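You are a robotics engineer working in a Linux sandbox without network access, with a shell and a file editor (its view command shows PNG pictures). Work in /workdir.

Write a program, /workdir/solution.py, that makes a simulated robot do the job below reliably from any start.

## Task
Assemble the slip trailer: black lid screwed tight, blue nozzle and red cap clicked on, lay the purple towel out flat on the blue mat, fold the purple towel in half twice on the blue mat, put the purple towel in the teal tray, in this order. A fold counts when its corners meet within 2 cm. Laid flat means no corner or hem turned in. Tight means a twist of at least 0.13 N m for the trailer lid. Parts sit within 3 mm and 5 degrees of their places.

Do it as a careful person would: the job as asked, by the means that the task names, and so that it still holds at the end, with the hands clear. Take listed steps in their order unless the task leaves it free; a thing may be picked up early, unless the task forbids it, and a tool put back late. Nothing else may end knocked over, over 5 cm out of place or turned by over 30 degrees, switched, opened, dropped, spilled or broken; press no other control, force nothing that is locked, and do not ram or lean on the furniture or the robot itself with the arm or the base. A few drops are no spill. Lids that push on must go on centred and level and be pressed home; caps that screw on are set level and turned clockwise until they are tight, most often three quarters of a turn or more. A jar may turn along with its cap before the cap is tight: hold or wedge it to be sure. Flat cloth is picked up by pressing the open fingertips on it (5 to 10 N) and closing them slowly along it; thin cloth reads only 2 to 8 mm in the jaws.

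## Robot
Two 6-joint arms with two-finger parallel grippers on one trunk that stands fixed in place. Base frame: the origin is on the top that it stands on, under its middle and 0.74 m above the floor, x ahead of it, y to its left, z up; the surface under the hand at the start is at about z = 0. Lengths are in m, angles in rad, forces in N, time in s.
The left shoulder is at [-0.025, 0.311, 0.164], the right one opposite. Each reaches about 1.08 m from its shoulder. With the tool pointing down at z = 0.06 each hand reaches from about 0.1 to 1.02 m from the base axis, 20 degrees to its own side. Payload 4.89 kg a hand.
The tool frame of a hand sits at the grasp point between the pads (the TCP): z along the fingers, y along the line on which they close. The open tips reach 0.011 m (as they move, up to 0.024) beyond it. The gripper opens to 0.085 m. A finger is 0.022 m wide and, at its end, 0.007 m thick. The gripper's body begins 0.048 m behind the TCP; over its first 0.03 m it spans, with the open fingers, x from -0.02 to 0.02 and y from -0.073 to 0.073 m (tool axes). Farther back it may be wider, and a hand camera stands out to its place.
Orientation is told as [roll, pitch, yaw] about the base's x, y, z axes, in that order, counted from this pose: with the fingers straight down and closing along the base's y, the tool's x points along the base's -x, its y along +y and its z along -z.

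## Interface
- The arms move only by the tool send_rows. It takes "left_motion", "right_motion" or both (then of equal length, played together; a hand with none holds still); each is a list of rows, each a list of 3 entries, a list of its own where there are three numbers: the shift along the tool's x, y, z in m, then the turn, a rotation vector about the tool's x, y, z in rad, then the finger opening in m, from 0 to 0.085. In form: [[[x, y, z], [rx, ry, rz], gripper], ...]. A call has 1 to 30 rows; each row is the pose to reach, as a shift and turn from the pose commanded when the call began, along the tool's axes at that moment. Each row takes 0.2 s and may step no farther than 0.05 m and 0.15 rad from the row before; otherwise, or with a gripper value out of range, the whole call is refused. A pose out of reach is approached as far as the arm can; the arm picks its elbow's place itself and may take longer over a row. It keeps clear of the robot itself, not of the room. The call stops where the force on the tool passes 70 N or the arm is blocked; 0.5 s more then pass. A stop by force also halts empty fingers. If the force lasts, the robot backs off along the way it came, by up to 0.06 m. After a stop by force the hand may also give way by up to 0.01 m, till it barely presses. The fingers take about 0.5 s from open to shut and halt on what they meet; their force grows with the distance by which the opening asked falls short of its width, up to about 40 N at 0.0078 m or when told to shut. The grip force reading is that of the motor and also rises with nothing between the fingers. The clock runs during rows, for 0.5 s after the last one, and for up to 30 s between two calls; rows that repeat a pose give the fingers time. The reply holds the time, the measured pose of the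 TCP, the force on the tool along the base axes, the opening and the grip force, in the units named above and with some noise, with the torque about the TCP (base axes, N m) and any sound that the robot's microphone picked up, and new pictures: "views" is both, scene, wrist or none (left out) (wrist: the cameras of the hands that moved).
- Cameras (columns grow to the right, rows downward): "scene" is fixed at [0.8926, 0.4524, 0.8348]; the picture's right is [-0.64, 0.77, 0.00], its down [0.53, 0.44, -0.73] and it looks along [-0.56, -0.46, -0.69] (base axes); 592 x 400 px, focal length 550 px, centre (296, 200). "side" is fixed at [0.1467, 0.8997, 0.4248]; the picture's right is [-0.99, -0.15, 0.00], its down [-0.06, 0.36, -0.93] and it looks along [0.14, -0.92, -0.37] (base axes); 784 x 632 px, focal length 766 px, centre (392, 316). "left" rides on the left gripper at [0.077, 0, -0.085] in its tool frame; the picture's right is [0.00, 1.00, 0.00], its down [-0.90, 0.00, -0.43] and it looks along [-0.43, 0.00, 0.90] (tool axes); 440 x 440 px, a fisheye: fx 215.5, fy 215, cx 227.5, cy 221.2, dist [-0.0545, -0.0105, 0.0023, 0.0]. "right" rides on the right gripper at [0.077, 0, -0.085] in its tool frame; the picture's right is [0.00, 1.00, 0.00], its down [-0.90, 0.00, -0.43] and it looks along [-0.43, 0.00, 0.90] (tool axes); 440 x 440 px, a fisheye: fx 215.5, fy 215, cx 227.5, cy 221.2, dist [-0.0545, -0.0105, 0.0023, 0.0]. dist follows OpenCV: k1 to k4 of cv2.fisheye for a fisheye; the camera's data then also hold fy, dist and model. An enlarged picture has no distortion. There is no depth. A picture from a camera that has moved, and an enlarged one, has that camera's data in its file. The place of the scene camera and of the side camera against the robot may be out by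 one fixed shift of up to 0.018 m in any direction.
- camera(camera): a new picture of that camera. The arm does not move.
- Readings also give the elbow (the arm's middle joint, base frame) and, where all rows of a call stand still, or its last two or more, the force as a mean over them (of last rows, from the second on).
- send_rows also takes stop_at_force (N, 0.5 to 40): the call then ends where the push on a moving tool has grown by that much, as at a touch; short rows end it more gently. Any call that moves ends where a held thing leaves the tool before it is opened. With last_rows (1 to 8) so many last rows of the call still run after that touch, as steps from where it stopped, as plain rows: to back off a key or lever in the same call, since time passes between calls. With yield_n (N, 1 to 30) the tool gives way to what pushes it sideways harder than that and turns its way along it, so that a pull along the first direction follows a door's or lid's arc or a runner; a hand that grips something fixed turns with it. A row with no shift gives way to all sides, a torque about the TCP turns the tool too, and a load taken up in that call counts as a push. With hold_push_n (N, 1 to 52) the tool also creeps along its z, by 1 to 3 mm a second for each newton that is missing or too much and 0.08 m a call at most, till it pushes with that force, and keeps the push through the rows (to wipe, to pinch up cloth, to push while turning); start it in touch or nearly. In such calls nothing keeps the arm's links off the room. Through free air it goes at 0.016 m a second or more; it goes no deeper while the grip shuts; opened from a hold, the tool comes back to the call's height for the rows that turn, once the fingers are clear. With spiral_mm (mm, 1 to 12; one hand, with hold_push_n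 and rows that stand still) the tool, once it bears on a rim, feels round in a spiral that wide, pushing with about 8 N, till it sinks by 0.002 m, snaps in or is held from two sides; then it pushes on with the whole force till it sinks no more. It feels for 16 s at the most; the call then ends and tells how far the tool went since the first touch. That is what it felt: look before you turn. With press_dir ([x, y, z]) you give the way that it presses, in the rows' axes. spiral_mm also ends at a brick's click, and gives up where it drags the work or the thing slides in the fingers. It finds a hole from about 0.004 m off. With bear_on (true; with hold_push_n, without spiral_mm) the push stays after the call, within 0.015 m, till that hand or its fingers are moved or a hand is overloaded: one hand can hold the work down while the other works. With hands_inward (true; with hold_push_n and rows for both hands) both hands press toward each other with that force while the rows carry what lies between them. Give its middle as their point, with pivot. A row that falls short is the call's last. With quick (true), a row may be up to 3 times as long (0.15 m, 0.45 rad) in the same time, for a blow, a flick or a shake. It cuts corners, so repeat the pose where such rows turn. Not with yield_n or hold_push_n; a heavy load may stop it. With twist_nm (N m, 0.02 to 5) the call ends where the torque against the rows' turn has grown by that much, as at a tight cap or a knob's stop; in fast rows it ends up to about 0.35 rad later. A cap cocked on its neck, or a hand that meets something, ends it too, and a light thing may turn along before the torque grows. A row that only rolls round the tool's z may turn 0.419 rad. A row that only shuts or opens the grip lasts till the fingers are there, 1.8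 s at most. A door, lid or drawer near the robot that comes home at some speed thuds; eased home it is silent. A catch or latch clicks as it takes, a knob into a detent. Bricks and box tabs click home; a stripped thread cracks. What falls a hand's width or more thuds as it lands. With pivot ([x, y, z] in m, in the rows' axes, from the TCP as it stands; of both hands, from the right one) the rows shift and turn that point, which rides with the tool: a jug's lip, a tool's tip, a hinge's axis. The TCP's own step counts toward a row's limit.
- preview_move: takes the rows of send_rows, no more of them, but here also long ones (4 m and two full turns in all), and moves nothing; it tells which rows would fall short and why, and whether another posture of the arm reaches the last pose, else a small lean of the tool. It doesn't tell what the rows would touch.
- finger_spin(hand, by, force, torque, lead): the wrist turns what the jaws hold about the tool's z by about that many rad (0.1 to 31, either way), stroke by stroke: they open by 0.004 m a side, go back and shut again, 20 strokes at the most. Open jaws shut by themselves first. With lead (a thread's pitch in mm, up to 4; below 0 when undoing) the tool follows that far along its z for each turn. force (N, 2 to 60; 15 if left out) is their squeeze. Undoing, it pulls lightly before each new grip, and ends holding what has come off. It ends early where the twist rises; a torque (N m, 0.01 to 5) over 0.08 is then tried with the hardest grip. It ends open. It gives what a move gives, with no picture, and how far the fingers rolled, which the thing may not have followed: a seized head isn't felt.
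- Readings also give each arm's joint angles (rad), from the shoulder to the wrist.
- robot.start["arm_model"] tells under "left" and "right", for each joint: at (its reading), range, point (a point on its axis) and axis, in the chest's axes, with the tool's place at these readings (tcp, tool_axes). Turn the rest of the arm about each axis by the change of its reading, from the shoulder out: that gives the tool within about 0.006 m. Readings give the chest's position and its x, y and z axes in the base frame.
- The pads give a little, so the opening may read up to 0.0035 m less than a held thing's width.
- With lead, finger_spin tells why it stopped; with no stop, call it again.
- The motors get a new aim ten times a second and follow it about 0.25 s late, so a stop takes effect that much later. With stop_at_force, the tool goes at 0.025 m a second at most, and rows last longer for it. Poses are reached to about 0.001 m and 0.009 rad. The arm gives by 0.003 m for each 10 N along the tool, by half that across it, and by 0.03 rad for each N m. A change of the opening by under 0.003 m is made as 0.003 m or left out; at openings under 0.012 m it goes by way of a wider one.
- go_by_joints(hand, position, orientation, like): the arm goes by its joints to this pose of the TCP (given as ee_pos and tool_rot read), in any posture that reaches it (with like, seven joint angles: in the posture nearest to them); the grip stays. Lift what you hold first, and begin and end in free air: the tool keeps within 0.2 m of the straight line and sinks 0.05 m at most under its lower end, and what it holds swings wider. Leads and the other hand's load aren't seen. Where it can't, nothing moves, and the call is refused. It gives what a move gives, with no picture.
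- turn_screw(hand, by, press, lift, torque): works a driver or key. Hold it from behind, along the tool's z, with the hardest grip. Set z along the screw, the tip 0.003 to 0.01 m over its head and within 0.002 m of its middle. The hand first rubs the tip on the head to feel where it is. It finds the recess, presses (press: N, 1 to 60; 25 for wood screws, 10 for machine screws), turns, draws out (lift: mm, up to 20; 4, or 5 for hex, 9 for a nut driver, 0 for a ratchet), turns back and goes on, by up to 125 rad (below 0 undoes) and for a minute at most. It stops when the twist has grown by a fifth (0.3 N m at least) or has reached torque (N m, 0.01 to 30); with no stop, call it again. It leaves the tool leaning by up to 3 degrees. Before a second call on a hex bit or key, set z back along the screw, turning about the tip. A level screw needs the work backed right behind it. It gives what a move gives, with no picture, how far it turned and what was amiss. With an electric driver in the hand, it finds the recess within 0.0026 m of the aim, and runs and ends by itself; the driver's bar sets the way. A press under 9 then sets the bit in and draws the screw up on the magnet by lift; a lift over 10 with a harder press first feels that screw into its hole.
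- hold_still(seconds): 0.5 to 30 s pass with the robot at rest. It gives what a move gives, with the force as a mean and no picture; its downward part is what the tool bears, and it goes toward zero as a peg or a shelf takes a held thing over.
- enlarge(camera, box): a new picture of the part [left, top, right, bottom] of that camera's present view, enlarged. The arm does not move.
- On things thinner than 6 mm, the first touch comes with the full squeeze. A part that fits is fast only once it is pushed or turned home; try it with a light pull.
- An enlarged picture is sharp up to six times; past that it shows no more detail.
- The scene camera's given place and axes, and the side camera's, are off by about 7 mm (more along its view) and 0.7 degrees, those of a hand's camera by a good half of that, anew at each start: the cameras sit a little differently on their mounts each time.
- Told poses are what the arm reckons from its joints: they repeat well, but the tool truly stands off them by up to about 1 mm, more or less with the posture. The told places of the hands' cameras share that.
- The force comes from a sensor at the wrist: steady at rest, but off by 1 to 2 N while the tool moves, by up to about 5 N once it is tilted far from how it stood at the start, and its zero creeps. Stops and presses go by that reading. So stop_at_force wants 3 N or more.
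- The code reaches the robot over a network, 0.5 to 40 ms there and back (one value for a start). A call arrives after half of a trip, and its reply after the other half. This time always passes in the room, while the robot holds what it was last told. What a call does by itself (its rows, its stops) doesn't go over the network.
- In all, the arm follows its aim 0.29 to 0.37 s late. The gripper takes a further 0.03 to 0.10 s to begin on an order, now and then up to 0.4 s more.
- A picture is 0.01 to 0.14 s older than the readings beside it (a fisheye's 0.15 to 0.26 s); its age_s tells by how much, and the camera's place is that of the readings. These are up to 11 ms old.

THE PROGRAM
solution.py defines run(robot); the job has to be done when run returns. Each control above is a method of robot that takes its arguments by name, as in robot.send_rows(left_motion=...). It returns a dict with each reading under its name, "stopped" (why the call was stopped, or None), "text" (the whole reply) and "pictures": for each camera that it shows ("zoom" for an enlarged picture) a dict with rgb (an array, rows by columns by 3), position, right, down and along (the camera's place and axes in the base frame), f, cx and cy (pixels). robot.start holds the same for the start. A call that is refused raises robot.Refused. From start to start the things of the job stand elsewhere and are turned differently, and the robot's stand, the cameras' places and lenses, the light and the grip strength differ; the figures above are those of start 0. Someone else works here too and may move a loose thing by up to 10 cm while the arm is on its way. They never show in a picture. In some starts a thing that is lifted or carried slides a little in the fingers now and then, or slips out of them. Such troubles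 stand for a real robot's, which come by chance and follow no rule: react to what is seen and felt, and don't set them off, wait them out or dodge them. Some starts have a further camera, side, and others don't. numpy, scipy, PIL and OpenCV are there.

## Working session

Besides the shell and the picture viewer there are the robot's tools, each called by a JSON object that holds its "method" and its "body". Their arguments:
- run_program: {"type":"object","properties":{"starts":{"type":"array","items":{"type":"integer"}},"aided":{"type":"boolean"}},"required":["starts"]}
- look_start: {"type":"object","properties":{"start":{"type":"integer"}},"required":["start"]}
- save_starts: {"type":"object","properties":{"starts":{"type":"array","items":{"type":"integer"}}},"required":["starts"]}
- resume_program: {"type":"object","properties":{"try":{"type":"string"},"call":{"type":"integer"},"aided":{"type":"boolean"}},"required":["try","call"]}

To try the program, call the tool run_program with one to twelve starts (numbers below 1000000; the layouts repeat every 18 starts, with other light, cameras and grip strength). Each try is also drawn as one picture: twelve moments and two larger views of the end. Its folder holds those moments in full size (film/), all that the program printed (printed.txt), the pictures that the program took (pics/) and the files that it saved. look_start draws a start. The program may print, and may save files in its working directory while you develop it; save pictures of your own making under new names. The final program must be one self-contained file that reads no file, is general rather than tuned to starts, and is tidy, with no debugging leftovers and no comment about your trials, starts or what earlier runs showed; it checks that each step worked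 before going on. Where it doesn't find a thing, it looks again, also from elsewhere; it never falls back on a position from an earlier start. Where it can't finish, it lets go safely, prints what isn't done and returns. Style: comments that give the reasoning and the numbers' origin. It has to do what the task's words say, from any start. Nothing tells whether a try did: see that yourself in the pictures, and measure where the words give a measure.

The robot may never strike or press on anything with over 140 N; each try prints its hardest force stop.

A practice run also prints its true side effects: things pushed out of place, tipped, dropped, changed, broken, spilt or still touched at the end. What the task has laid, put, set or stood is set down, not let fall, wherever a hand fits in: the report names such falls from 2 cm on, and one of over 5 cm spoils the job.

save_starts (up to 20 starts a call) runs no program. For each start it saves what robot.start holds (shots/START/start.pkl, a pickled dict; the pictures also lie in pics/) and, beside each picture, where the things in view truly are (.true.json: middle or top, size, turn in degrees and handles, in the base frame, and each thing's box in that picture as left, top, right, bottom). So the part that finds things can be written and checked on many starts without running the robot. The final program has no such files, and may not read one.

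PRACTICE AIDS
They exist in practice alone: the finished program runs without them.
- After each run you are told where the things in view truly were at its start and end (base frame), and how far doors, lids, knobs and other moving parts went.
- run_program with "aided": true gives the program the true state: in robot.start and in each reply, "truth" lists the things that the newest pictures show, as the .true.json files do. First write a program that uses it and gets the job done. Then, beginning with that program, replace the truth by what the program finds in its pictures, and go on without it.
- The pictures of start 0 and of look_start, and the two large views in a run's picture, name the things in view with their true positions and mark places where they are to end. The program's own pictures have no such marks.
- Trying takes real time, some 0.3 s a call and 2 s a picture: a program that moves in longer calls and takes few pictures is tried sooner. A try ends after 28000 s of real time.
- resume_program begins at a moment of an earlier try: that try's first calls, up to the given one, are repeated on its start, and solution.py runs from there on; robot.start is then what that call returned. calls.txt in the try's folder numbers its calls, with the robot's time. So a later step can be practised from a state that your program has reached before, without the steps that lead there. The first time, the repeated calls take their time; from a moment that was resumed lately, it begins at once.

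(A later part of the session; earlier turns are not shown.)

```bash
cd /workdir; cat fin/i_towel.py
```

```text
# ---------------------------------------------------------------------------------------------
# Laying the towel out, folding it, and putting it in the tray
# ---------------------------------------------------------------------------------------------

# In the second fold the outer layer goes round the inner one, which costs it some 27 mm of length:
# more than the 20 mm allowed. So the first fold sets the upper layer about 11 mm along the crease,
# by jaws turned a little off the middle line, and the lower and the upper corners share the loss.
FOLD_TWIST = 0.12
FOLD_INSET = 0.014  # half a finger's width and 3 mm: the pads are just within the hem
FOLD_ASIDE = {LEFT: 0.003, RIGHT: 0.0055}  # a ridge rises about this far right of the jaws' middle
FLAP = 0.0445  # of cloth, gathered in jaws opened to 56 mm; let go, it unrolls ahead of the tips
SCOOP_ROLL = 0.4  # with the jaws 72 mm apart, one finger is on the mat and one on the four layers
MAX_STAGGER = 0.02  # as the task allows
TRAY_WALL = 0.1086  # from the tray's middle to a hem that touches its long wall

# The near and the left side of the folded towel. The bends take and add a few millimetres.
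FOLDED_ONCE = (TOWEL_LENGTH / 2 - 0.003, TOWEL_WIDTH)
ON_MAT = (TOWEL_LENGTH / 2 - 0.003, TOWEL_WIDTH / 2 + 0.002)
IN_TRAY = (TOWEL_WIDTH / 2 + 0.006, TOWEL_LENGTH / 2)


class Towel(Cloth):
    def put_away(self):
        self.put_in_tray(self.fold_second(self.fold_first(self.lay_out())))

    # -- laying it out --

    def find(self):
        """The towel's outline: on the mat, or else wherever a search turns it up."""
        with contextlib.suppress(Trouble):
            return self.look(LEFT, self.table.mat.centre, 0.4)
        self.park(LEFT)
        for view in self.table.search_views():
            with contextlib.suppress(Trouble):
                return self.outline(view)
        raise Trouble("the towel is nowhere to be seen")

    def fetch(self, point):
        """Bring the towel back to the mat, by a spot near its middle where the hand has room."""
        table = self.table
        self.park(LEFT)
        heap = self.look(RIGHT, point, 0.3, layers=4)
        obstacles, options = table.obstacles(), []
        for share, rim, yaw in itertools.product((0, 0.35, 0.7), thinned(heap.points, 12), YAWS[::3]):
            spot = heap.centre + share * (rim - heap.centre)
            pose = ridge_at(spot, yaw, 0.06).pose(0.012)
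            room = table.room(pose, 0.06, obstacles)
            if room > 0:
                cost = share + 0.05 * table.joint_travel(pose) - 10 * min(room, 0.03)
                options.append((cost, (spot, yaw)))
        if not options:
            raise DeadEnd("the towel lies where the hand cannot get at it")
        # Narrow jaws take fewer layers, so that the towel falls open; wide ones take any stack.
        spot, yaw = best_first(options)[0]
        if not any(self.gets_hold(RIGHT, ridge_at(spot, yaw, gap), 0.05) for gap in (0.04, 0.06)):
            raise Trouble("the right hand gets no hold of the towel")
        self.to_height([RIGHT], 0.53)  # even hanging by a corner, it is then off the table
        self.swing(RIGHT, Pose(self.origin + vec(-0.03, -0.15, 0.53), down()))
        self.to_height([RIGHT], 0.37)
        self.lay([RIGHT], vec(0.03, 0.25, 0), 0.03, seconds=4, brush=0.5)
        self.release([RIGHT])
        self.park(RIGHT)

    def first_tip(self):
        """The tip to begin with: at the far left, where the left hand gets at it best. Of a folded
        towel it is the top layer's corner, and jaws opened to 28 mm gather that layer alone."""
        heap = self.find()
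        if self.table.mat.outside(heap.centre) > -0.05:
            self.fetch(heap.centre)
            heap = self.find()
        if abs(heap.sides - 2 * ON_MAT).max() < 0.03:
            _, near, far, _ = self.look(LEFT, heap.centre, 0.26, layers=4).corners
            ahead = unit(far - near)
            corner, back = self.stagger(LEFT, far, ahead, 4 * LAYER)
            return corner - back * ahead, unit(ahead + left_of(ahead)), 0.028
        offsets = heap.points - heap.centre
        folded = heap.area > 0.85 * np.prod(Rectangle.around(heap.points)[3:])
        return *heap.tip(norm(offsets) + 0.3 * offsets @ toward(0.5)), 0.028 if folded else 0.04

    def take_tip(self, hand, tip, pointing, gap=0.04):
        """Pinch the cloth a finger's width short of a tip; return the hand's twist against it.

        A corner that lies dead flat may not buckle along its middle, nor a crease between narrow
        jaws. So the second try raises its ridge along a hem, 14 and 26 mm from the two hems, and
        the third opens wider."""
        depth, top, twist = (0.02, 0.04, -math.pi / 4) if hand == LEFT else (0.022, 0.015, math.pi / 4)
        for back, askew, opening in ((depth, 0, gap), (0.028, twist, 0.04), (0.04, 0, 0.06)):
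            spot = tip - back * pointing + 0.011 * askew * left_of(pointing)
            yaw = reachable_yaw(hand, spot, heading(pointing) + askew)
            if self.gets_hold(hand, ridge_at(spot, yaw, opening), top):
                say('TRIED', hand, back, opening, self.arms.gap(hand), self.arms.squeeze(hand))
                return askew
            say('MISSED', hand, back, opening)
            self.hover(hand, tip - 0.03 * pointing, 0.3, yaw)
            outline = self.outline(self.eyes.wide(hand), LAYER)
            tip, pointing = outline.tip(outline.points @ pointing - 0.5 * norm(outline.points - tip))
            say('RETIP', tip, pointing)
        raise Trouble(f"the {hand} hand gets no hold of the towel")

    def trail(self):
        """Let the towel hang from the left hand and draw it out over the mat. Return the tip that
        then trails behind, and where it points."""
        arms, origin = self.arms, self.origin
        high = origin + vec(-0.06, 0.03, 0.52)  # more than its diagonal
        self.swing(LEFT, upright_at(LEFT, high, arm_joints(LEFT, arms.pose(LEFT))[5]))
        self.swing(LEFT, Pose(origin + vec(0, -0.15, 0.52), down(math.pi / 2)))
        self.to_height([LEFT], 0.47)
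        start = arms.pose(LEFT)
        self.sweep({LEFT: lambda s: Pose(start.p + vec(0, 0.39 * s, -0.36 * s**1.2), start.R)}, 4)
        arms.travel(RIGHT, Pose(origin + vec(0, -0.16, 0.25), down(-math.pi / 2)), 0.04)
        return self.outline(self.eyes.wide(RIGHT)).farthest_from(arms.pose(LEFT).p)

    def lay_diagonal(self):
        """Lay the towel down, folded along the diagonal between the hands; free the right hand
        and look. The hands are as far apart as the diagonal, less the 22 mm that each has taken."""
        arms, origin = self.arms, self.origin
        self.carry({LEFT: Pose(origin + vec(0.17, 0.22, 0.3), down(math.pi / 2)),
                    RIGHT: Pose(origin + vec(0.17, -0.215, 0.3), down(-math.pi / 2))})
        self.to_height(HANDS, 0.235)  # the corners hang 0.226 m under the diagonal
        self.to_height(HANDS, 0.035, -0.24 * X, seconds=3)
        self.release([RIGHT])
        arms.travel(RIGHT, Pose(origin + vec(0.05, -0.08, 0.25), down(-0.5)), 0.04)
        return self.eyes.wide(RIGHT)

    def take_long_side(self):
        """Get the two corners of a long side into the hands; return the left hand's twist.

        Whatever point the towel hangs by, its lowest point is a corner. If that lies a whole
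        diagonal away, less the 60 mm that the jaws and the drape take at the most, the hand has
        a corner too. If not, it starts anew with the one found.

        Laid down by its diagonal, the towel shows its two other corners as peaks. The right one
        shares a long side with the corner held, but the towel only falls open if it is lifted by
        the upper one. Where that is the left one, the hand starts anew with it, which turns the
        two about. It does the same where the long side has the wrong length: then that is bunched
        in the jaws or turned under, and the hands might pull it taut."""
        arms, tip = self.arms, self.first_tip()
        for _ in range(8):
            say('TIP', tip)
            twist = self.take_tip(LEFT, *tip)
            tip = self.trail()
            say('TRAIL', tip, norm(tip[0] - tips_of(arms.pose(LEFT))))
            if norm(tip[0] - tips_of(arms.pose(LEFT))) > DIAGONAL - 0.06:
                self.take_tip(RIGHT, *tip)
                view = self.lay_diagonal()
                outline = self.outline(view, LAYER)
                right = right_peak_on_top(view, outline)
                tip = outline.tip(outline.points @ toward(-0.35 if right else 0.35))
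                side = tip[0] - flat(arms.pose(LEFT).p) - 0.02 * Y
                say('HEM', right, norm(side))
                if right and 0 < TOWEL_LENGTH - norm(side) < 0.035:
                    # A ridge along the hem springs flat again when it is let go.
                    outward = left_of(unit(side))
                    spot = tip[0] - FOLD_INSET * unit(side) - 0.006 * outward
                    self.pinch({RIGHT: Pinch(spot, outward, heading(side), layers=1)})
                    return twist
            else:
                self.to_height([LEFT], 0.04, 0.03 * Y)
            self.release([LEFT])
            self.park(RIGHT)
        raise Trouble("no corner of the towel was found")

    def lay_out(self):
        """Hang the towel by a long side, nearly taut, and draw it out across the middle of the mat."""
        self.table.heap = []  # no longer a thing to keep clear of
        self.park(RIGHT)
        twist = self.take_long_side()
        middle = vec(self.table.mat.x - 0.125, self.origin[1] + 0.01, 0.34)
        self.carry({LEFT: Pose(middle + 0.176 * Y + 0.012 * X, down(math.pi / 4 + twist)),
                    RIGHT: Pose(middle - 0.176 * Y, down(-math.pi / 2))})
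        self.to_height(HANDS, 0.29)  # its lower hem is just off the mat
        self.lay(HANDS, 0.3 * X, 0.022, brush=0.45)  # any lower, and the ridges stay in the cloth
        self.release(HANDS)
        return self.check_flat()

    def spread(self, hand, point, pointing):
        """A hard pinch can leave a corner rolled like a cone. Fingers that open on it undo that."""
        arms, across = self.arms, left_of(pointing)
        above = Pinch(point + 0.012 * across, across, heading(pointing), 0.024).pose(0.03)
        arms.travel(hand, above, 0.024)
        arms.settle(hand, above, 0.001)
        arms.touch(hand, 0.04)
        gaps = (0.024, 0.024, *np.arange(0.03, 0.061, 0.006), 0.06)
        arms.send({hand: [(arms.pose(hand), gap) for gap in gaps]}, hold_push_n=8)
        arms.shift([hand], 0.1 * UP, seconds=1.2)

    # -- folding --

    def fold_first(self, outline):
        """Lift the towel by both ends of its short middle line, so that it folds itself as it
        hangs, and lay it down again toward the right."""
        near, far = (outline.corners[k:k + 2].mean(axis=0) for k in (0, 2))
        along, mat = unit(far - near), self.table.mat
        spots = {LEFT: near + FOLD_INSET * along, RIGHT: far - FOLD_INSET * along}
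        self.pinch({hand: ridge_at(spots[hand] + FOLD_ASIDE[hand] * Y, heading(along) + FOLD_TWIST, 0.048)
                    for hand in HANDS})
        HOOK('pinched')
        self.to_height(HANDS, 0.235)  # half its length and the fingertips, with 20 mm to spare
        HOOK('hung')
        # Where both arms reach it at ease, and where it is on the mat after either fold.
        place = vec(mat.x - 0.033, np.clip(mat.y - 0.06, -0.03, 0.11), 0)
        half = norm(spots[RIGHT] - spots[LEFT]) / 2 * X
        self.carry({RIGHT: Pose(place + vec(0, 0.16, 0.225) + half, down()),
                    LEFT: Pose(place + vec(0, 0.16, 0.225) - half, down())})
        self.lay(HANDS, -0.26 * Y, 0.011, roll=1.0)
        self.release(HANDS)
        self.park(RIGHT)
        return self.check_first_fold(self.look(LEFT, place + 0.03 * Y, 0.33, layers=2))

    def fold_second(self, outline):
        """Take both layers at the near end with both hands and turn them over onto the far end."""
        arms, (crease, corner, far, _) = self.arms, outline.corners
        ahead, hem = unit(far - corner), unit(crease - corner)
        # The two open corners decide the result, so they are measured from close by.
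        self.hover(LEFT, corner + 0.04 * ahead, 0.26, -math.pi / 2)
        corner = self.corner_view(LEFT, corner, LAYER)[1].extent(corner, -ahead, left_of(ahead))
        far = self.corner_view(LEFT, far, LAYER)[1].extent(far, ahead, left_of(ahead))
        say('REACH', corner, far)
        ahead = unit(far - corner)
        across = -left_of(ahead)
        # Each hand is 25 mm in from its end of the hem, with its outer finger on the mat beside it.
        spots = {LEFT: corner + 0.025 * across, RIGHT: outline.corners[1] + 0.172 * hem}
        self.pinch({hand: Pinch(spots[hand] - 0.004 * ahead, -ahead, heading(side * across), 0.056, 0.12, 2)
                    for hand, side in ((LEFT, 1), (RIGHT, -1))}, top=0.026)

        def turning(hand, start, s):
            """An arch a little flatter than a half circle, so that the cloth stays slack and does
            not drag its lower half along. The hand leans by 1 rad to lay the flap out ahead."""
            foot = flat(tips_of(start))
            span = TOWEL_WIDTH - FLAP - (foot + spots[hand] - 2 * corner) @ ahead
            place = (foot + (ahead * span - 0.003 * across) * (1 - math.cos(math.pi * s)) / 2
                     + UP * (0.006 + 0.032 * s + 0.42 * span * math.sin(math.pi * s)))
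            return with_tips_at(place, leaning(ahead, 1.02 * s) @ start.R)

        HOOK('gripped')
        say('FLIP', [(tips_of(arms.pose(hand)) - corner) @ ahead for hand in HANDS], ahead)
        self.sweep({hand: functools.partial(turning, hand, arms.pose(hand)) for hand in HANDS}, 6)
        HOOK('flipped')
        # Half open, the fingers draw off ahead and smooth the flap down as they go.
        arms.send({hand: [(raised(arms.pose(hand), 0.006), 0.03)] * 2 for hand in HANDS})
        arms.shift(HANDS, 0.07 * ahead + 0.03 * UP, seconds=2)
        arms.shift(HANDS, 0.1 * UP)
        self.check_free(HANDS)
        self.park(RIGHT)
        return self.check_second_fold(self.look(LEFT, far + 0.06 * across - 0.04 * ahead, 0.26, layers=4))

    # -- into the tray --

    def find_tray(self):
        self.park(RIGHT)
        if not self.table.note_tray(self.eyes.wide(RIGHT)):
            if not any(map(self.table.note_tray, self.table.search_views())):
                raise Trouble("the tray is nowhere to be seen")

    def lift_folded(self, corners):
        """Hang the folded towel by the middle of the side where its four hems lie, so that the
        layers cannot slide on each other. Return how far it hangs down."""
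        arms, (_, near, far, crease) = self.arms, corners
        outward = left_of(unit(far - near))
        spot = far - 0.074 * unit(far - near)
        scoop = Pinch(spot + 0.007 * outward, outward, heading(outward) - math.pi / 2, 0.072, SCOOP_ROLL, 4)
        self.pinch({RIGHT: scoop}, top=0.034)
        # The hand rises in an arc round the crease, which so leaves the mat without sliding.
        start = arms.pose(RIGHT)
        length = norm(far - crease) - (spot - tips_of(start)) @ outward
        self.sweep({RIGHT: lambda s: Pose(start.p - outward * (length - 0.03) * s
                                          + UP * (length + 0.02) * math.sin(s * math.pi / 2), start.R)}, 3)
        say('LIFTED', arms.gap(RIGHT), arms.reply['right_finger_force'])
        self.to_height([RIGHT], length + self.table.trailer_top + 0.06 + TIPS)
        return length

    def carry_folded(self):
        """Take the hanging towel, level, to where its lower end will land just within the tray's
        near wall. It is 10 mm off the middle, toward the wall that square_up() slides it to."""
        tray, axis = self.table.tray, toward(self.table.tray.yaw)
        place = tray.corner(-1, 0) + 0.021 * axis - 0.01 * left_of(axis)
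        R = leaning(axis, SCOOP_ROLL) @ down(tray.yaw - math.pi / 2)
        self.swing(RIGHT, with_tips_at(place + tips_of(self.arms.pose(RIGHT))[2] * UP, R))

    def lay_folded(self, length):
        """Lay the towel along the tray, till the fingertips are just over its four layers."""
        arms, axis = self.arms, toward(self.table.tray.yaw)
        self.to_height([RIGHT], length + 0.04 + TIPS)
        self.lay([RIGHT], (length + 0.008) * axis, 0.04, seconds=4.4, brush=0.4)
        # The finger that lies on the towel stays where it is.
        pose, opening = arms.pose(RIGHT), leaning(axis, SCOOP_ROLL) @ axis
        arms.send({RIGHT: [(Pose(pose.p + opening * (gap - 0.02) / 2, pose.R), gap)
                           for gap in (0.035, 0.05, 0.065, 0.08, 0.08)]})
        arms.shift([RIGHT], 0.12 * UP + 0.03 * axis)
        self.check_free([RIGHT])

    def square_up(self, corner, stagger):
        """Slide the towel against the tray's wall, like a stack of paper. The wall holds back the
        layers that stand out, till the top one is only 8 mm behind them; any more lifts its corner.
        A push of 6 N takes the stack along, but not the tray."""
        arms, tray = self.arms, self.table.tray
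        axis, ahead = toward(tray.yaw), toward(tray.yaw - math.pi / 2)
        run = TRAY_WALL - (corner - tray.centre) @ ahead + stagger - 0.008
        above = ridge_at(corner - 0.055 * axis - 0.04 * ahead, heading(ahead), 0.07).pose(0.05)
        arms.travel(RIGHT, above, 0.07)
        arms.settle(RIGHT, above, 0.001)
        arms.touch(RIGHT, 0.045)
        start = arms.pose(RIGHT)
        runs = (0, *np.linspace(0, run, np.clip(round(run / 0.005), 2, 20) + 1), run)
        say('SLIDE', run, stagger)
        arms.send({RIGHT: [(Pose(start.p + part * ahead, start.R), 0.07) for part in runs]}, hold_push_n=6)
        arms.send({RIGHT: [(raised(arms.pose(RIGHT), lift), 0.07) for lift in (0.01, 0.025, 0.05)]})

    def put_in_tray(self, outline):
        self.park(LEFT)
        self.find_tray()
        length = self.lift_folded(outline.corners)
        self.carry_folded()
        self.table.note_tray(self.eyes.wide(RIGHT))  # it may have been moved meanwhile
        self.carry_folded()
        say('CARRIED', self.arms.gap(RIGHT))
        if self.arms.gap(RIGHT) < 0.01:  # four layers read 11 mm or more
            raise Trouble("a layer of the towel has slipped out of the fingers")
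        self.lay_folded(length)
        # The corners also lie up to 10 mm apart sideways, so it pays to stay well under the limit.
        # A slide gains less each time, so less is asked of the later ones.
        corner, stagger = self.check_tray()
        for enough in (0.012, 0.016, 0.018):
            if stagger > enough:
                self.square_up(corner, stagger)
                corner, stagger = self.check_tray()
        if stagger > MAX_STAGGER:
            raise Trouble("the corners do not meet in the tray")
        self.park(RIGHT)

    # -- the checks --

    def corner_angle(self, outline, corner):
        """The angle between the hems at this corner, and its tip. A rolled tip stands 25 mm high."""
        view, near = self.corner_view(LEFT, corner, LAYER / 2)
        tip, first, second = near.hems(near.points @ unit(corner - outline.centre), 0.02)
        tip = flat(view.on_level(view.project(tip + LAYER / 2 * UP), 0.025))
        return math.degrees(math.acos(first @ second)), tip, -unit(first + second)

    def check_flat(self):
        """A rolled corner looks sharp; it is spread, up to four times, at varying depths. One that
        is turned in looks blunt, and a hem that is turned in or pleated shortens a side."""
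        for depth, sharp in ((0.022, 72), (0.04, 62), (0.03, 62), (0.055, 62), (None, 0)):
            self.park(RIGHT)
            outline = self.look(LEFT, vec(self.table.mat.x + 0.06, self.origin[1], 0), 0.38)
            angles, tips, pointings = zip(*(self.corner_angle(outline, c) for c in outline.corners))
            say('ANGLES', np.round(angles), outline.blunt)
            worst = np.argmin(angles)
            if angles[worst] >= sharp:
                break
            hand, other = HANDS if worst in (1, 2) else reversed(HANDS)
            self.park(other)
            self.spread(hand, tips[worst] - depth * pointings[worst], pointings[worst])
        if min(angles) < 62 or max(angles) > 115 or not outline.is_oblong(TOWEL_LENGTH, TOWEL_WIDTH, 0.024):
            raise Trouble("the towel does not lie flat")
        return outline

    def check_first_fold(self, outline):
        """Corners that miss each other by 20 mm lengthen a side or blunt a corner of the outline."""
        if not outline.is_oblong(*FOLDED_ONCE):
            raise Trouble("the corners of the first fold do not meet")
        return outline

    def check_second_fold(self, outline):
        _, near, far, _ = outline.corners
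        if (not outline.is_oblong(*ON_MAT)
                or self.stagger(LEFT, far, unit(far - near), 4 * LAYER)[1] > MAX_STAGGER):
            raise Trouble("the corners of the second fold do not meet")
        return outline

    def check_tray(self):
        """Check that the towel lies folded in the tray; return its open corner and the stagger there."""
        table = self.table
        self.hover(RIGHT, table.tray.centre + 0.06 * toward(table.tray.yaw), 0.3)
        view = self.eyes.wide(RIGHT)
        table.note_tray(view)
        outline = self.outline(view, 3.5 * LAYER)
        HOOK('in tray', outline)
        say('TRAYCHK', table.tray, table.tray.outside(outline.points).max(), outline.centre - table.tray.centre)
        if table.tray.outside(outline.points).max() > 0.01:  # a hem that leans on the wall seems 5 mm out
            raise Trouble("the towel does not lie within the tray")
        if not outline.is_oblong(*IN_TRAY, slack=0.025):
            raise Trouble("the towel has not kept its folds in the tray")
        _, _, left, right = outline.corners
        return self.stagger(RIGHT, right, unit(right - left), 4 * LAYER + TRAY_FLOOR)
```

```bash
cd /workdir; cat fin/h_cloth.py; cat fin/y_survey.py; ls runs/093_start283 runs/093_start283/film; cat off.py | head -80
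```

```text
# ---------------------------------------------------------------------------------------------
# Seeing and holding the towel
# ---------------------------------------------------------------------------------------------

TOWEL_LENGTH, TOWEL_WIDTH, LAYER = 0.395, 0.276, 0.006  # measured in pictures of it lying flat
DIAGONAL = math.hypot(TOWEL_LENGTH, TOWEL_WIDTH)
CLOTH_PUSH = 10  # N; with less the pads slide over a corner instead of gathering it
TIPS = fingertip(0.008)


class Outline:
    """The towel's outline, as points in order."""

    def __init__(self, points):
        self.points = flat(points)
        moments = cv2.moments(points[:, :2].astype(np.float32))
        self.area = moments["m00"]
        self.centre = vec(moments["m10"], moments["m01"], 0) / self.area

    def hems(self, score, length):
        """The point that scores highest, and the directions in which the outline leaves it."""
        tip = self.points[np.argmax(score)]
        ring = np.roll(self.points, -np.argmax(score), axis=0) - tip
        ring = ring[norm(ring) > length]
        return tip, unit(ring[0]), unit(ring[-1])

    def tip(self, score):
        """The point that scores highest, and the direction in which the cloth points there."""
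        tip, first, second = self.hems(score, 0.035)
        return tip, -unit(first + second)

    def farthest_from(self, point):
        return self.tip(norm(self.points - flat(point)))

    def extent(self, corner, *directions):
        """The corner of the box, with these axes, that just holds all layers at this corner."""
        distances = norm(self.points - corner)
        near = self.points[distances <= max(0.035, distances.min())]
        return sum(direction * (near @ direction).max() for direction in directions)

    def corners(self):
        """Near right, near left, far left, far right: where lines through the four sides meet."""
        box = Rectangle.around(self.points)
        ahead = toward((box.yaw + math.pi / 4) % (math.pi / 2) - math.pi / 4)
        lines = []
        for outward in (-left_of(ahead), -ahead, left_of(ahead), ahead):
            out, along = ((self.points - box.centre) @ axis for axis in (outward, left_of(outward)))
            side = self.points[(out > 0) & (abs(along) < 0.75 * along.max())]
            millimetres = side[:, :2].astype(np.float32) * 1000
            dx, dy, x, y = cv2.fitLine(millimetres, cv2.DIST_HUBER, 0, 0.01, 0.001)[:, 0]
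            lines.append(np.cross(vec(x / 1000, y / 1000, 1), vec(dx, dy, 0)))
        crossing = np.cross(lines, np.roll(lines, -1, axis=0))
        return flat(crossing / crossing[:, 2:])

    @property
    def sides(self):
        """The lengths of the near, left, far and right side."""
        return norm(np.roll(self.corners, -1, axis=0) - self.corners)

    @property
    def blunt(self):
        """For each corner, how far the cloth stays short of it."""
        return norm(self.points - self.corners[:, None]).min(axis=1)

    def is_oblong(self, near, left, slack=0.016):
        """Whether it has four good corners, and sides of these lengths give or take `slack`."""
        return abs(self.sides - (near, left, near, left)).max() < slack and self.blunt.max() < 0.02


def right_peak_on_top(view, outline):
    """Of a towel folded along its diagonal. The upper layer's hem casts a thin shadow on the lower
    layer. From the right peak it runs past the middle on the left, 40 to 90 mm away."""
    light = np.log(view.rgb[..., 1].astype(np.float32) + 10)
    shadow = cv2.GaussianBlur(light, (0, 0), 3) - cv2.GaussianBlur(light, (0, 0), 1)
    # The two ends have folds and shadows of their own.
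    within = ~grown(~is_towel(view), 7) & (norm(view.ground - outline.centre - 0.03 * X) < 0.1)
    darkest = view.ground[within][np.argsort(shadow[within])[-30:]]
    return np.median(darkest[:, 1]) > outline.centre[1] + 0.03


def tips_of(pose):
    return pose.p + TIPS * pose.R[:, 2]


def with_tips_at(point, R):
    return Pose(point - TIPS * R[:, 2], R)


class Pinch(namedtuple("Pinch", "outer outward yaw gap roll layers", defaults=(0.04, 0.0, 0))):
    """A way to take cloth. One fingertip comes down at `outer`, the other `gap` further inward; a
    `roll` lowers the outer one. With `layers`, the inner finger stays while the outer one sweeps
    that many hems up to it. Without, both gather a ridge midway."""

    def pose(self, height):
        R = leaning(self.outward, self.roll) @ down(self.yaw)
        middle = flat(self.outer) + self.gap / 2 * self.inward + height * UP
        return Pose(middle - fingertip(self.gap) * R[:, 2], R)

    @property
    def inward(self):
        return leaning(self.outward, self.roll) @ -self.outward

    def closing(self, pose):
        gaps = (self.gap, self.gap, *np.arange(self.gap - 0.007, 0.0119, -0.007), 0, 0)
        creep = self.inward / 2 if self.layers else 0 * X
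        return [(Pose(pose.p + creep * (self.gap - max(gap, 0.004 * self.layers)), pose.R), gap)
                for gap in gaps]


def ridge_at(point, yaw, gap=0.04):
    """The pinch that raises a ridge at this point, running along `yaw`."""
    across = left_of(toward(yaw))
    return Pinch(point + gap / 2 * across, across, yaw, gap)


class Cloth:
    """Both hands' work with the towel."""

    def __init__(self, table):
        self.table, self.arms, self.eyes = table, table.arms, table.eyes

    @property
    def origin(self):
        return self.table.towel_origin

    def outline(self, view, height=LAYER / 2):
        for pixels in patches(cleaned(is_towel(view), 1), 300):
            outline = Outline(view.on_level(pixels, height))
            if self.table.holds(outline.centre) and outline.area > 0.008:
                return outline
        raise Trouble("the towel is not to be seen")

    def park(self, *hands):
        for hand in hands:
            if norm(self.arms.pose(hand).p - PARKED[hand].p) > 0.01:
                self.arms.travel(hand, PARKED[hand], OPEN)

    def hover(self, hand, point, height, yaw=0.0):
        """Bring the hand's camera `height` straight above `point`."""
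        R = down(yaw)
        self.arms.travel(hand, Pose(flat(point) + height * UP - R @ CAMERA_PLACE, R), OPEN)

    def look(self, hand, point, height, layers=1):
        self.hover(hand, point, height)
        return self.outline(self.eyes.wide(hand), LAYER * (layers - 0.5))

    def corner_view(self, hand, corner, height):
        """An enlarged picture of a corner that lies this high, and the outline in it."""
        view = self.eyes.close(hand, flat(corner) + height * UP, 0.055)
        for pixels in patches(cleaned(is_towel(view), 2), 3000):
            return view, Outline(view.on_level(pixels, height))
        raise Trouble("a corner of the towel is not where it should be")

    def stagger(self, hand, corner, ahead, height):
        """The corner that is ahead and to the left, and how far the top layer's hem lies back from it.
        Seen from above, that hem is a line greyer than the cloth, in light and in shadow alike."""
        yaw = heading(ahead) + (math.pi if hand == RIGHT else -math.pi / 2)
        self.hover(hand, corner - 0.008 * ahead, 0.2, yaw)
        view, outline = self.corner_view(hand, corner, height)
        aside, step = left_of(ahead), 0.0005
        corner = outline.extent(corner, ahead, aside)
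        back, inward = np.meshgrid(np.arange(-0.01, 0.05, step), np.arange(0.008, 0.022, step))
        pixels = view.project(corner + height * UP - back[..., None] * ahead - inward[..., None] * aside)
        edge = int(np.median(sample(is_towel(view), pixels).argmax(axis=1)))
        soft = np.log(cv2.GaussianBlur(view.rgb.astype(np.float32), (0, 0), 1.5) + 10)
        # The first 5 steps still have some of the background's colour.
        grey = sample(soft @ vec(-0.5, 1, -0.5), pixels).mean(axis=0)[edge + 5:]
        line = grey[4:-4] - (grey[:-8] + grey[8:]) / 2
        say('STAGGER', step * (np.argmax(line) + 9) + 0.001, line.max())
        # A hem stands out by 0.02 or more, and its corner lies 1 mm behind the line's middle.
        return corner, step * (np.argmax(line) + 5 + 4) + 0.001 if line.max() > 0.012 else 0.0

    def pinch(self, pinches, top=0.015):
        """Take the cloth, whose upper side lies under `top`."""
        arms = self.arms
        for hand, pinch in pinches.items():
            arms.travel(hand, pinch.pose(0.08 + top), pinch.gap)
        arms.move({hand: pinch.pose(top) for hand, pinch in pinches.items()}, seconds=1.2)
        for hand, pinch in pinches.items():
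            arms.settle(hand, pinch.pose(top), 0.001)
            arms.touch(hand, top + 0.01)
        for group in [pinches] if all(pinch.layers for pinch in pinches.values()) else pinches:
            hands = group if group is pinches else [group]
            closing = {hand: pinches[hand].closing(arms.pose(hand)) for hand in hands}
            arms.send(closing, hold_push_n=CLOTH_PUSH)
        # Fingers that shut while they press down may stall well under their 20 to 40 N, and cloth
        # slips out of such a grip. A new order frees them; it has to differ by 3 mm to count.
        for hand in pinches:
            if arms.squeeze(hand) < 16:
                say('WEAK', hand, arms.gap(hand), arms.reply[hand + '_finger_force'])
                arms.grip([hand], 0.0031, 0)
        say('PINCH', [(arms.gap(hand), arms.reply[hand + '_finger_force']) for hand in pinches])
        self.check(pinches)

    def gets_hold(self, hand, pinch, top):
        """Pinch, and let go again unless the grip will bear the towel's weight: a sliver of
        cloth, under 3 mm in the jaws or squeezed with under 8 N, slips out when it is lifted."""
        with contextlib.suppress(Trouble):
            self.pinch({hand: pinch}, top)
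            if self.arms.gap(hand) > 0.003 and self.arms.squeeze(hand) > 8:
                return True
        self.release([hand])
        return False

    def holds(self, hand):
        """Shut on nothing, the fingers read 0; on one layer 2 mm, and on a doubled one 4 mm."""
        return self.arms.gap(hand) > 0.001 and self.arms.squeeze(hand) > 1

    def check(self, hands):
        for hand in hands:
            if not self.holds(hand):
                raise Trouble(f"the {hand} hand has no hold of the towel")

    def check_free(self, hands):
        """Cloth can cling to an open pad. Then the fingers do not shut, high over the table."""
        arms = self.arms
        arms.grip(hands, 0)
        if any(map(self.holds, hands)):
            arms.grip(hands, OPEN)
            arms.shift(hands, 0.15 * UP)
            arms.grip(hands, 0)
        for hand in filter(self.holds, hands):
            self.to_height([hand], 0.08)
            arms.grip(HANDS, OPEN)
            raise DeadEnd(f"the towel clings to the {hand} hand")

    def sweep(self, ways, seconds):
        self.arms.follow(ways, seconds=seconds)
        self.check(ways)

    def carry(self, goals, seconds=1.2):
        """At 0.13 m and 0.45 rad a second on average, which hardly sets the towel swinging."""
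        starts = {hand: self.arms.pose(hand) for hand in goals}
        for hand, goal in goals.items():
            seconds = max(seconds, norm(goal.p - starts[hand].p) / 0.13,
                          norm(turn_between(starts[hand].R, goal.R)) / 0.45)
        self.sweep({hand: between(starts[hand], goal) for hand, goal in goals.items()}, seconds)

    def swing(self, hand, goal):
        """As carry(), but for one hand, and the way round that the wrist's joints allow."""
        way = round_the_base(hand, self.arms.pose(hand), goal)
        steps = list(itertools.pairwise(map(way, np.linspace(0, 1, 9))))
        self.sweep({hand: way}, max(1.2, sum(norm(b.p - a.p) for a, b in steps) / 0.13,
                                    sum(norm(turn_between(a.R, b.R)) for a, b in steps) / 0.45))

    def to_height(self, hands, height, offset=np.zeros(3), seconds=1.2):
        poses = {hand: self.arms.pose(hand) for hand in hands}
        self.carry({hand: Pose(flat(pose.p) + offset + height * UP, pose.R)
                    for hand, pose in poses.items()}, seconds)

    def lay(self, hands, run, height, roll=0.0, seconds=5.6, brush=0.3):
        """Lay the hanging cloth down behind the hands as they move by `run` and sink to `height`.

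        They sink late, so that the free end brushes the table and trails instead of tucking under.
        A `roll` bends the held end the other way while the free end lands: two layers that bend
        only one way slide 10 mm along each other."""
        starts = {hand: self.arms.pose(hand) for hand in hands}

        def leaned(hand, offset, share):
            R = leaning(unit(run), share * roll) @ starts[hand].R
            return with_tips_at(tips_of(starts[hand]) + offset, R)

        def laying(hand, s):
            sunk = min(1.0, s / 0.9)
            drop = (tips_of(starts[hand])[2] - height) * (brush * sunk + (1 - brush) * sunk**2.2)
            return leaned(hand, s * run - drop * UP, 1 - smooth((s - 0.54) / 0.46))

        if roll:
            self.sweep({hand: functools.partial(leaned, hand, 0) for hand in hands}, roll / 0.4)
            say('GAPS', [self.arms.gap(hand) for hand in hands])
        self.sweep({hand: functools.partial(laying, hand) for hand in hands}, seconds)

    def release(self, hands):
        self.arms.grip(hands, 0.04, 0.04)
        self.arms.shift(hands, 0.15 * UP)
        self.check_free(hands)

    def let_go(self):
        """After a mishap: put down what the hands still hold, and take them clear."""
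        arms, mat = self.arms, self.table.mat
        arms.wait()
        holding = list(filter(self.holds, HANDS))
        for hand in HANDS:
            if hand not in holding:
                with contextlib.suppress(Trouble):
                    arms.grip([hand], 0.04, 0.04)
                    self.park(hand)
        with contextlib.suppress(Trouble):
            for hand in holding:
                pose = arms.pose(hand)
                if mat.outside(pose.p) > 0 and pose.p[2] > 0.2:
                    self.swing(hand, Pose(self.origin + vec(0, -0.1, pose.p[2]), down()))
        if holding:
            with contextlib.suppress(Trouble):
                self.to_height(holding, 0.06)
            with contextlib.suppress(Trouble):
                self.release(holding)
        for hand in 2 * HANDS:  # one arm may have to wait till the other is out of its way
            with contextlib.suppress(Trouble):
                self.park(hand)

def survey(table):
    """Find the mat, calibrate both cameras on its edges, and note what stands where."""
    arms, eyes = table.arms, table.eyes
    arms.travel(RIGHT, PARKED[RIGHT], OPEN)
    views = [table.find_mat(LEFT)]
    stations = ((0.4, -0.4, 0.25, 1.5), (0.1, 0.3, 0.15, 1.5), (0.5, -0.3, 0.17, -1.5))
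    for along, across, height, yaw in stations:
        arms.travel(LEFT, Pose(table.mat.corner(along, across) + height * UP, down(yaw)), height=0.15)
        views.append(eyes.wide(LEFT))
    table.calibrate(LEFT, views)
    overview = View(views[0].picture, eyes.mount[LEFT])
    table.note_heap(overview)
    arms.travel(LEFT, PARKED[LEFT])

    # The right hand does the fine work, so it also sees one corner from close by, from three sides.
    corner = table.mat.corner(1, -1)
    ahead = heading(corner - SHOULDER)
    views = []
    for yaw in (ahead + 2.0, ahead, ahead - 2.0):
        arms.travel(RIGHT, Pose(corner + 0.06 * toward(yaw) + 0.15 * UP, down(yaw)), height=0.15)
        views += [eyes.wide(RIGHT), eyes.close(RIGHT, corner, 0.08, wait=False)]
    high = list(itertools.islice(table.search_views(), 1))
    table.calibrate(RIGHT, views + high)
    for view in (overview, View(high[0].picture, eyes.mount[RIGHT])):
        table.note_tray(view)
        for shape in (BOTTLE, LID, NOZZLE, CAP):
            for place in table.sightings(view, shape)[:1]:
                table.parts[shape] = shape.standing(*place[:2])


def persist(step, recover, tries):
    """Do a step. After a mishap, get the hands clear and begin it anew; pass the last one on."""
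    for tries_left in reversed(range(tries)):
        try:
            return step()
        except DeadEnd:
            raise
        except Exception as mishap:  # a refused call or a senseless picture counts as one too
            print(f"Mishap: {mishap}.")
            say('TROUBLE', mishap, '' if isinstance(mishap, Trouble) else traceback.format_exc()[-600:])
            with contextlib.suppress(Trouble):
                recover()
            if not tries_left:
                raise


def run(robot):
    arms = Arms(robot)
    table = Table(arms, Eyes(arms))
    assembly, towel = Assembly(table), Towel(table)

    steps = [("find the things", lambda: survey(table), arms.wait, 3),
             ("screw the lid on", lambda: assembly.add(LID), assembly.free_hand, 6),
             ("click the nozzle on", lambda: assembly.add(NOZZLE), assembly.free_hand, 6),
             ("click the cap on", lambda: assembly.add(CAP), assembly.free_hand, 6),
             ("make room for the towel", assembly.make_room, assembly.free_hand, 3),
             ("lay the towel out, fold it twice and put it in the tray", towel.put_away, towel.let_go, 10)]
    for done, (_, *step) in enumerate(steps):
        try:
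            persist(*step)
        except Exception as reason:
            print(f"Not done ({reason}):", "; ".join(name for name, *_ in steps[done:]))
            return
    print("Done.")
runs/093_start283:
calls.txt
d
film
film.png
log.txt
pics
printed.txt
res.txt
solution.py

runs/093_start283/film:
00_0s.png
01_48s.png
02_87s.png
03_146s.png
04_215s.png
05_339s.png
06_467s.png
07_685s.png
08_812s.png
09_1009s.png
10_1180s.png
11_1444s.png
# offline helpers
import sys,glob,pickle
sys.path.insert(0,'/workdir')
from lib import *
def load(run,tag=None,cam=None,kind=None):
    out=[]
    for f in sorted(glob.glob('/workdir/runs/%s/d/*.pkl'%run)):
        d=pickle.load(open(f,'rb')); d['file']=f
        k='wide' if d['pic'].get('model')=='fisheye' else 'zoom'
        if (tag is None or d['tag']==tag or (isinstance(tag,tuple) and d['tag'] in tag)) and cam in (None,d['cam']) and kind in (None,k): out.append(d)
    return out
def sheet(ims,cols,size,out='/workdir/v/m.png'):
    ims=[cv2.resize(np.ascontiguousarray(i if i.ndim==3 else np.dstack([i]*3)).astype(np.uint8),(size,int(size*i.shape[0]/i.shape[1])),interpolation=cv2.INTER_AREA) for i in ims]
    h=max(i.shape[0] for i in ims); W=np.zeros((h*((len(ims)+cols-1)//cols),size*cols,3),np.uint8)
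    for k,i in enumerate(ims): W[k//cols*h:k//cols*h+i.shape[0],k%cols*size:(k%cols+1)*size]=i
    cv2.imwrite(out,W[...,::-1])
RUNS=['040_start%d'%s for s in (0,4,6,15,19,21,29,32)]
from layouts import things
def world(s):
    class R: start=pickle.load(open('/workdir/shots/%d/start.pkl'%s,'rb'))
    tr=things(s); g=lambda n: vec(*(tr[n].get('centre') or tr[n]['top']))
    T=Table(Arms(R),None); m=g('blue mat') if 'blue mat' in tr else g('purple towel')+vec(.12,-.047,0)
    T.mat=Rectangle(m[0],m[1],0,.48,.55); T.tray=Rectangle(*g('teal tray')[:2],math.radians(tr['teal tray']['yaw']),.29,.23)
    return T,g
import re as _re
def mounts(run):
    l=[l for l in open('/workdir/runs/%s/log.txt'%run) if l.startswith('SURVEY')][0]
    return {h:np.array([float(x) for x in _re.search(r"'%s': array\(\[([^\]]*)\]"%h,l).group(1).split(',')]) for h in HANDS}
def pic(run,n): return pickle.load(open('/workdir/runs/%s/d/%03d.pkl'%(run,n),'rb'))
def view(run,n):
    d=pic(run,n); return View(d['pic'],mounts(run)[d['cam']])
def rect(v,c,half,px=1000,h=0.006,yaw=0):
    n=int(2*half*px); a=(np.arange(n)-n/2)/px
    P=flat(c)+h*UP+(-a[:,None,None])*toward(yaw)+(-a[None,:,None])*left_of(toward(yaw))
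    uv=v.project(P).astype(np.float32)
    return cv2.remap(v.rgb,uv[...,0],uv[...,1],cv2.INTER_CUBIC)
def stretch(im):
    g=im.astype(np.float32); lo,hi=np.percentile(g,(1,99.5)); return np.clip((g-lo)/(hi-lo)*255,0,255).astype(np.uint8)
def scat(plots,cols=4,size=330):
    """plots: {title:[(x,y,col)]}"""
    ims=[]; C=dict(g=(0,160,0),y=(230,160,0),r=(220,0,0),b=(0,0,220))
    for t,P in plots.items():
        im=np.full((size,size,3),255,np.uint8); A=np.array([p[:2] for p in P],float); lo,hi=A.min(0),A.max(0); hi=hi+1e-9
        m=lambda x,y:(int(40+(x-lo[0])/(hi[0]-lo[0])*(size-50)),int(size-25-(y-lo[1])/(hi[1]-lo[1])*(size-50)))
        for ax in (0,1):
            st=10**np.floor(np.log10((hi-lo)[ax]/2.5)); st*=[1,2,5][int(np.searchsorted([7,14],(hi-lo)[ax]/st))]
            for v in np.arange(np.ceil(lo[ax]/st)*st,hi[ax],st):
                a,b=(m(v,lo[1]),m(v,hi[1])) if ax==0 else (m(lo[0],v),m(hi[0],v)); cv2.line(im,a,b,(220,220,220))
                cv2.putText(im,'%g'%round(v,4),(a[0]-10,size-8) if ax==0 else (2,a[1]+4),0,0.38,(0,0,0))
        for x,y,c in P: cv2.circle(im,m(x,y),2,C[c],-1)
        cv2.putText(im,t,(45,14),0,0.5,(0,0,0)); ims.append(im)
    sheet(ims,cols,size)
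```

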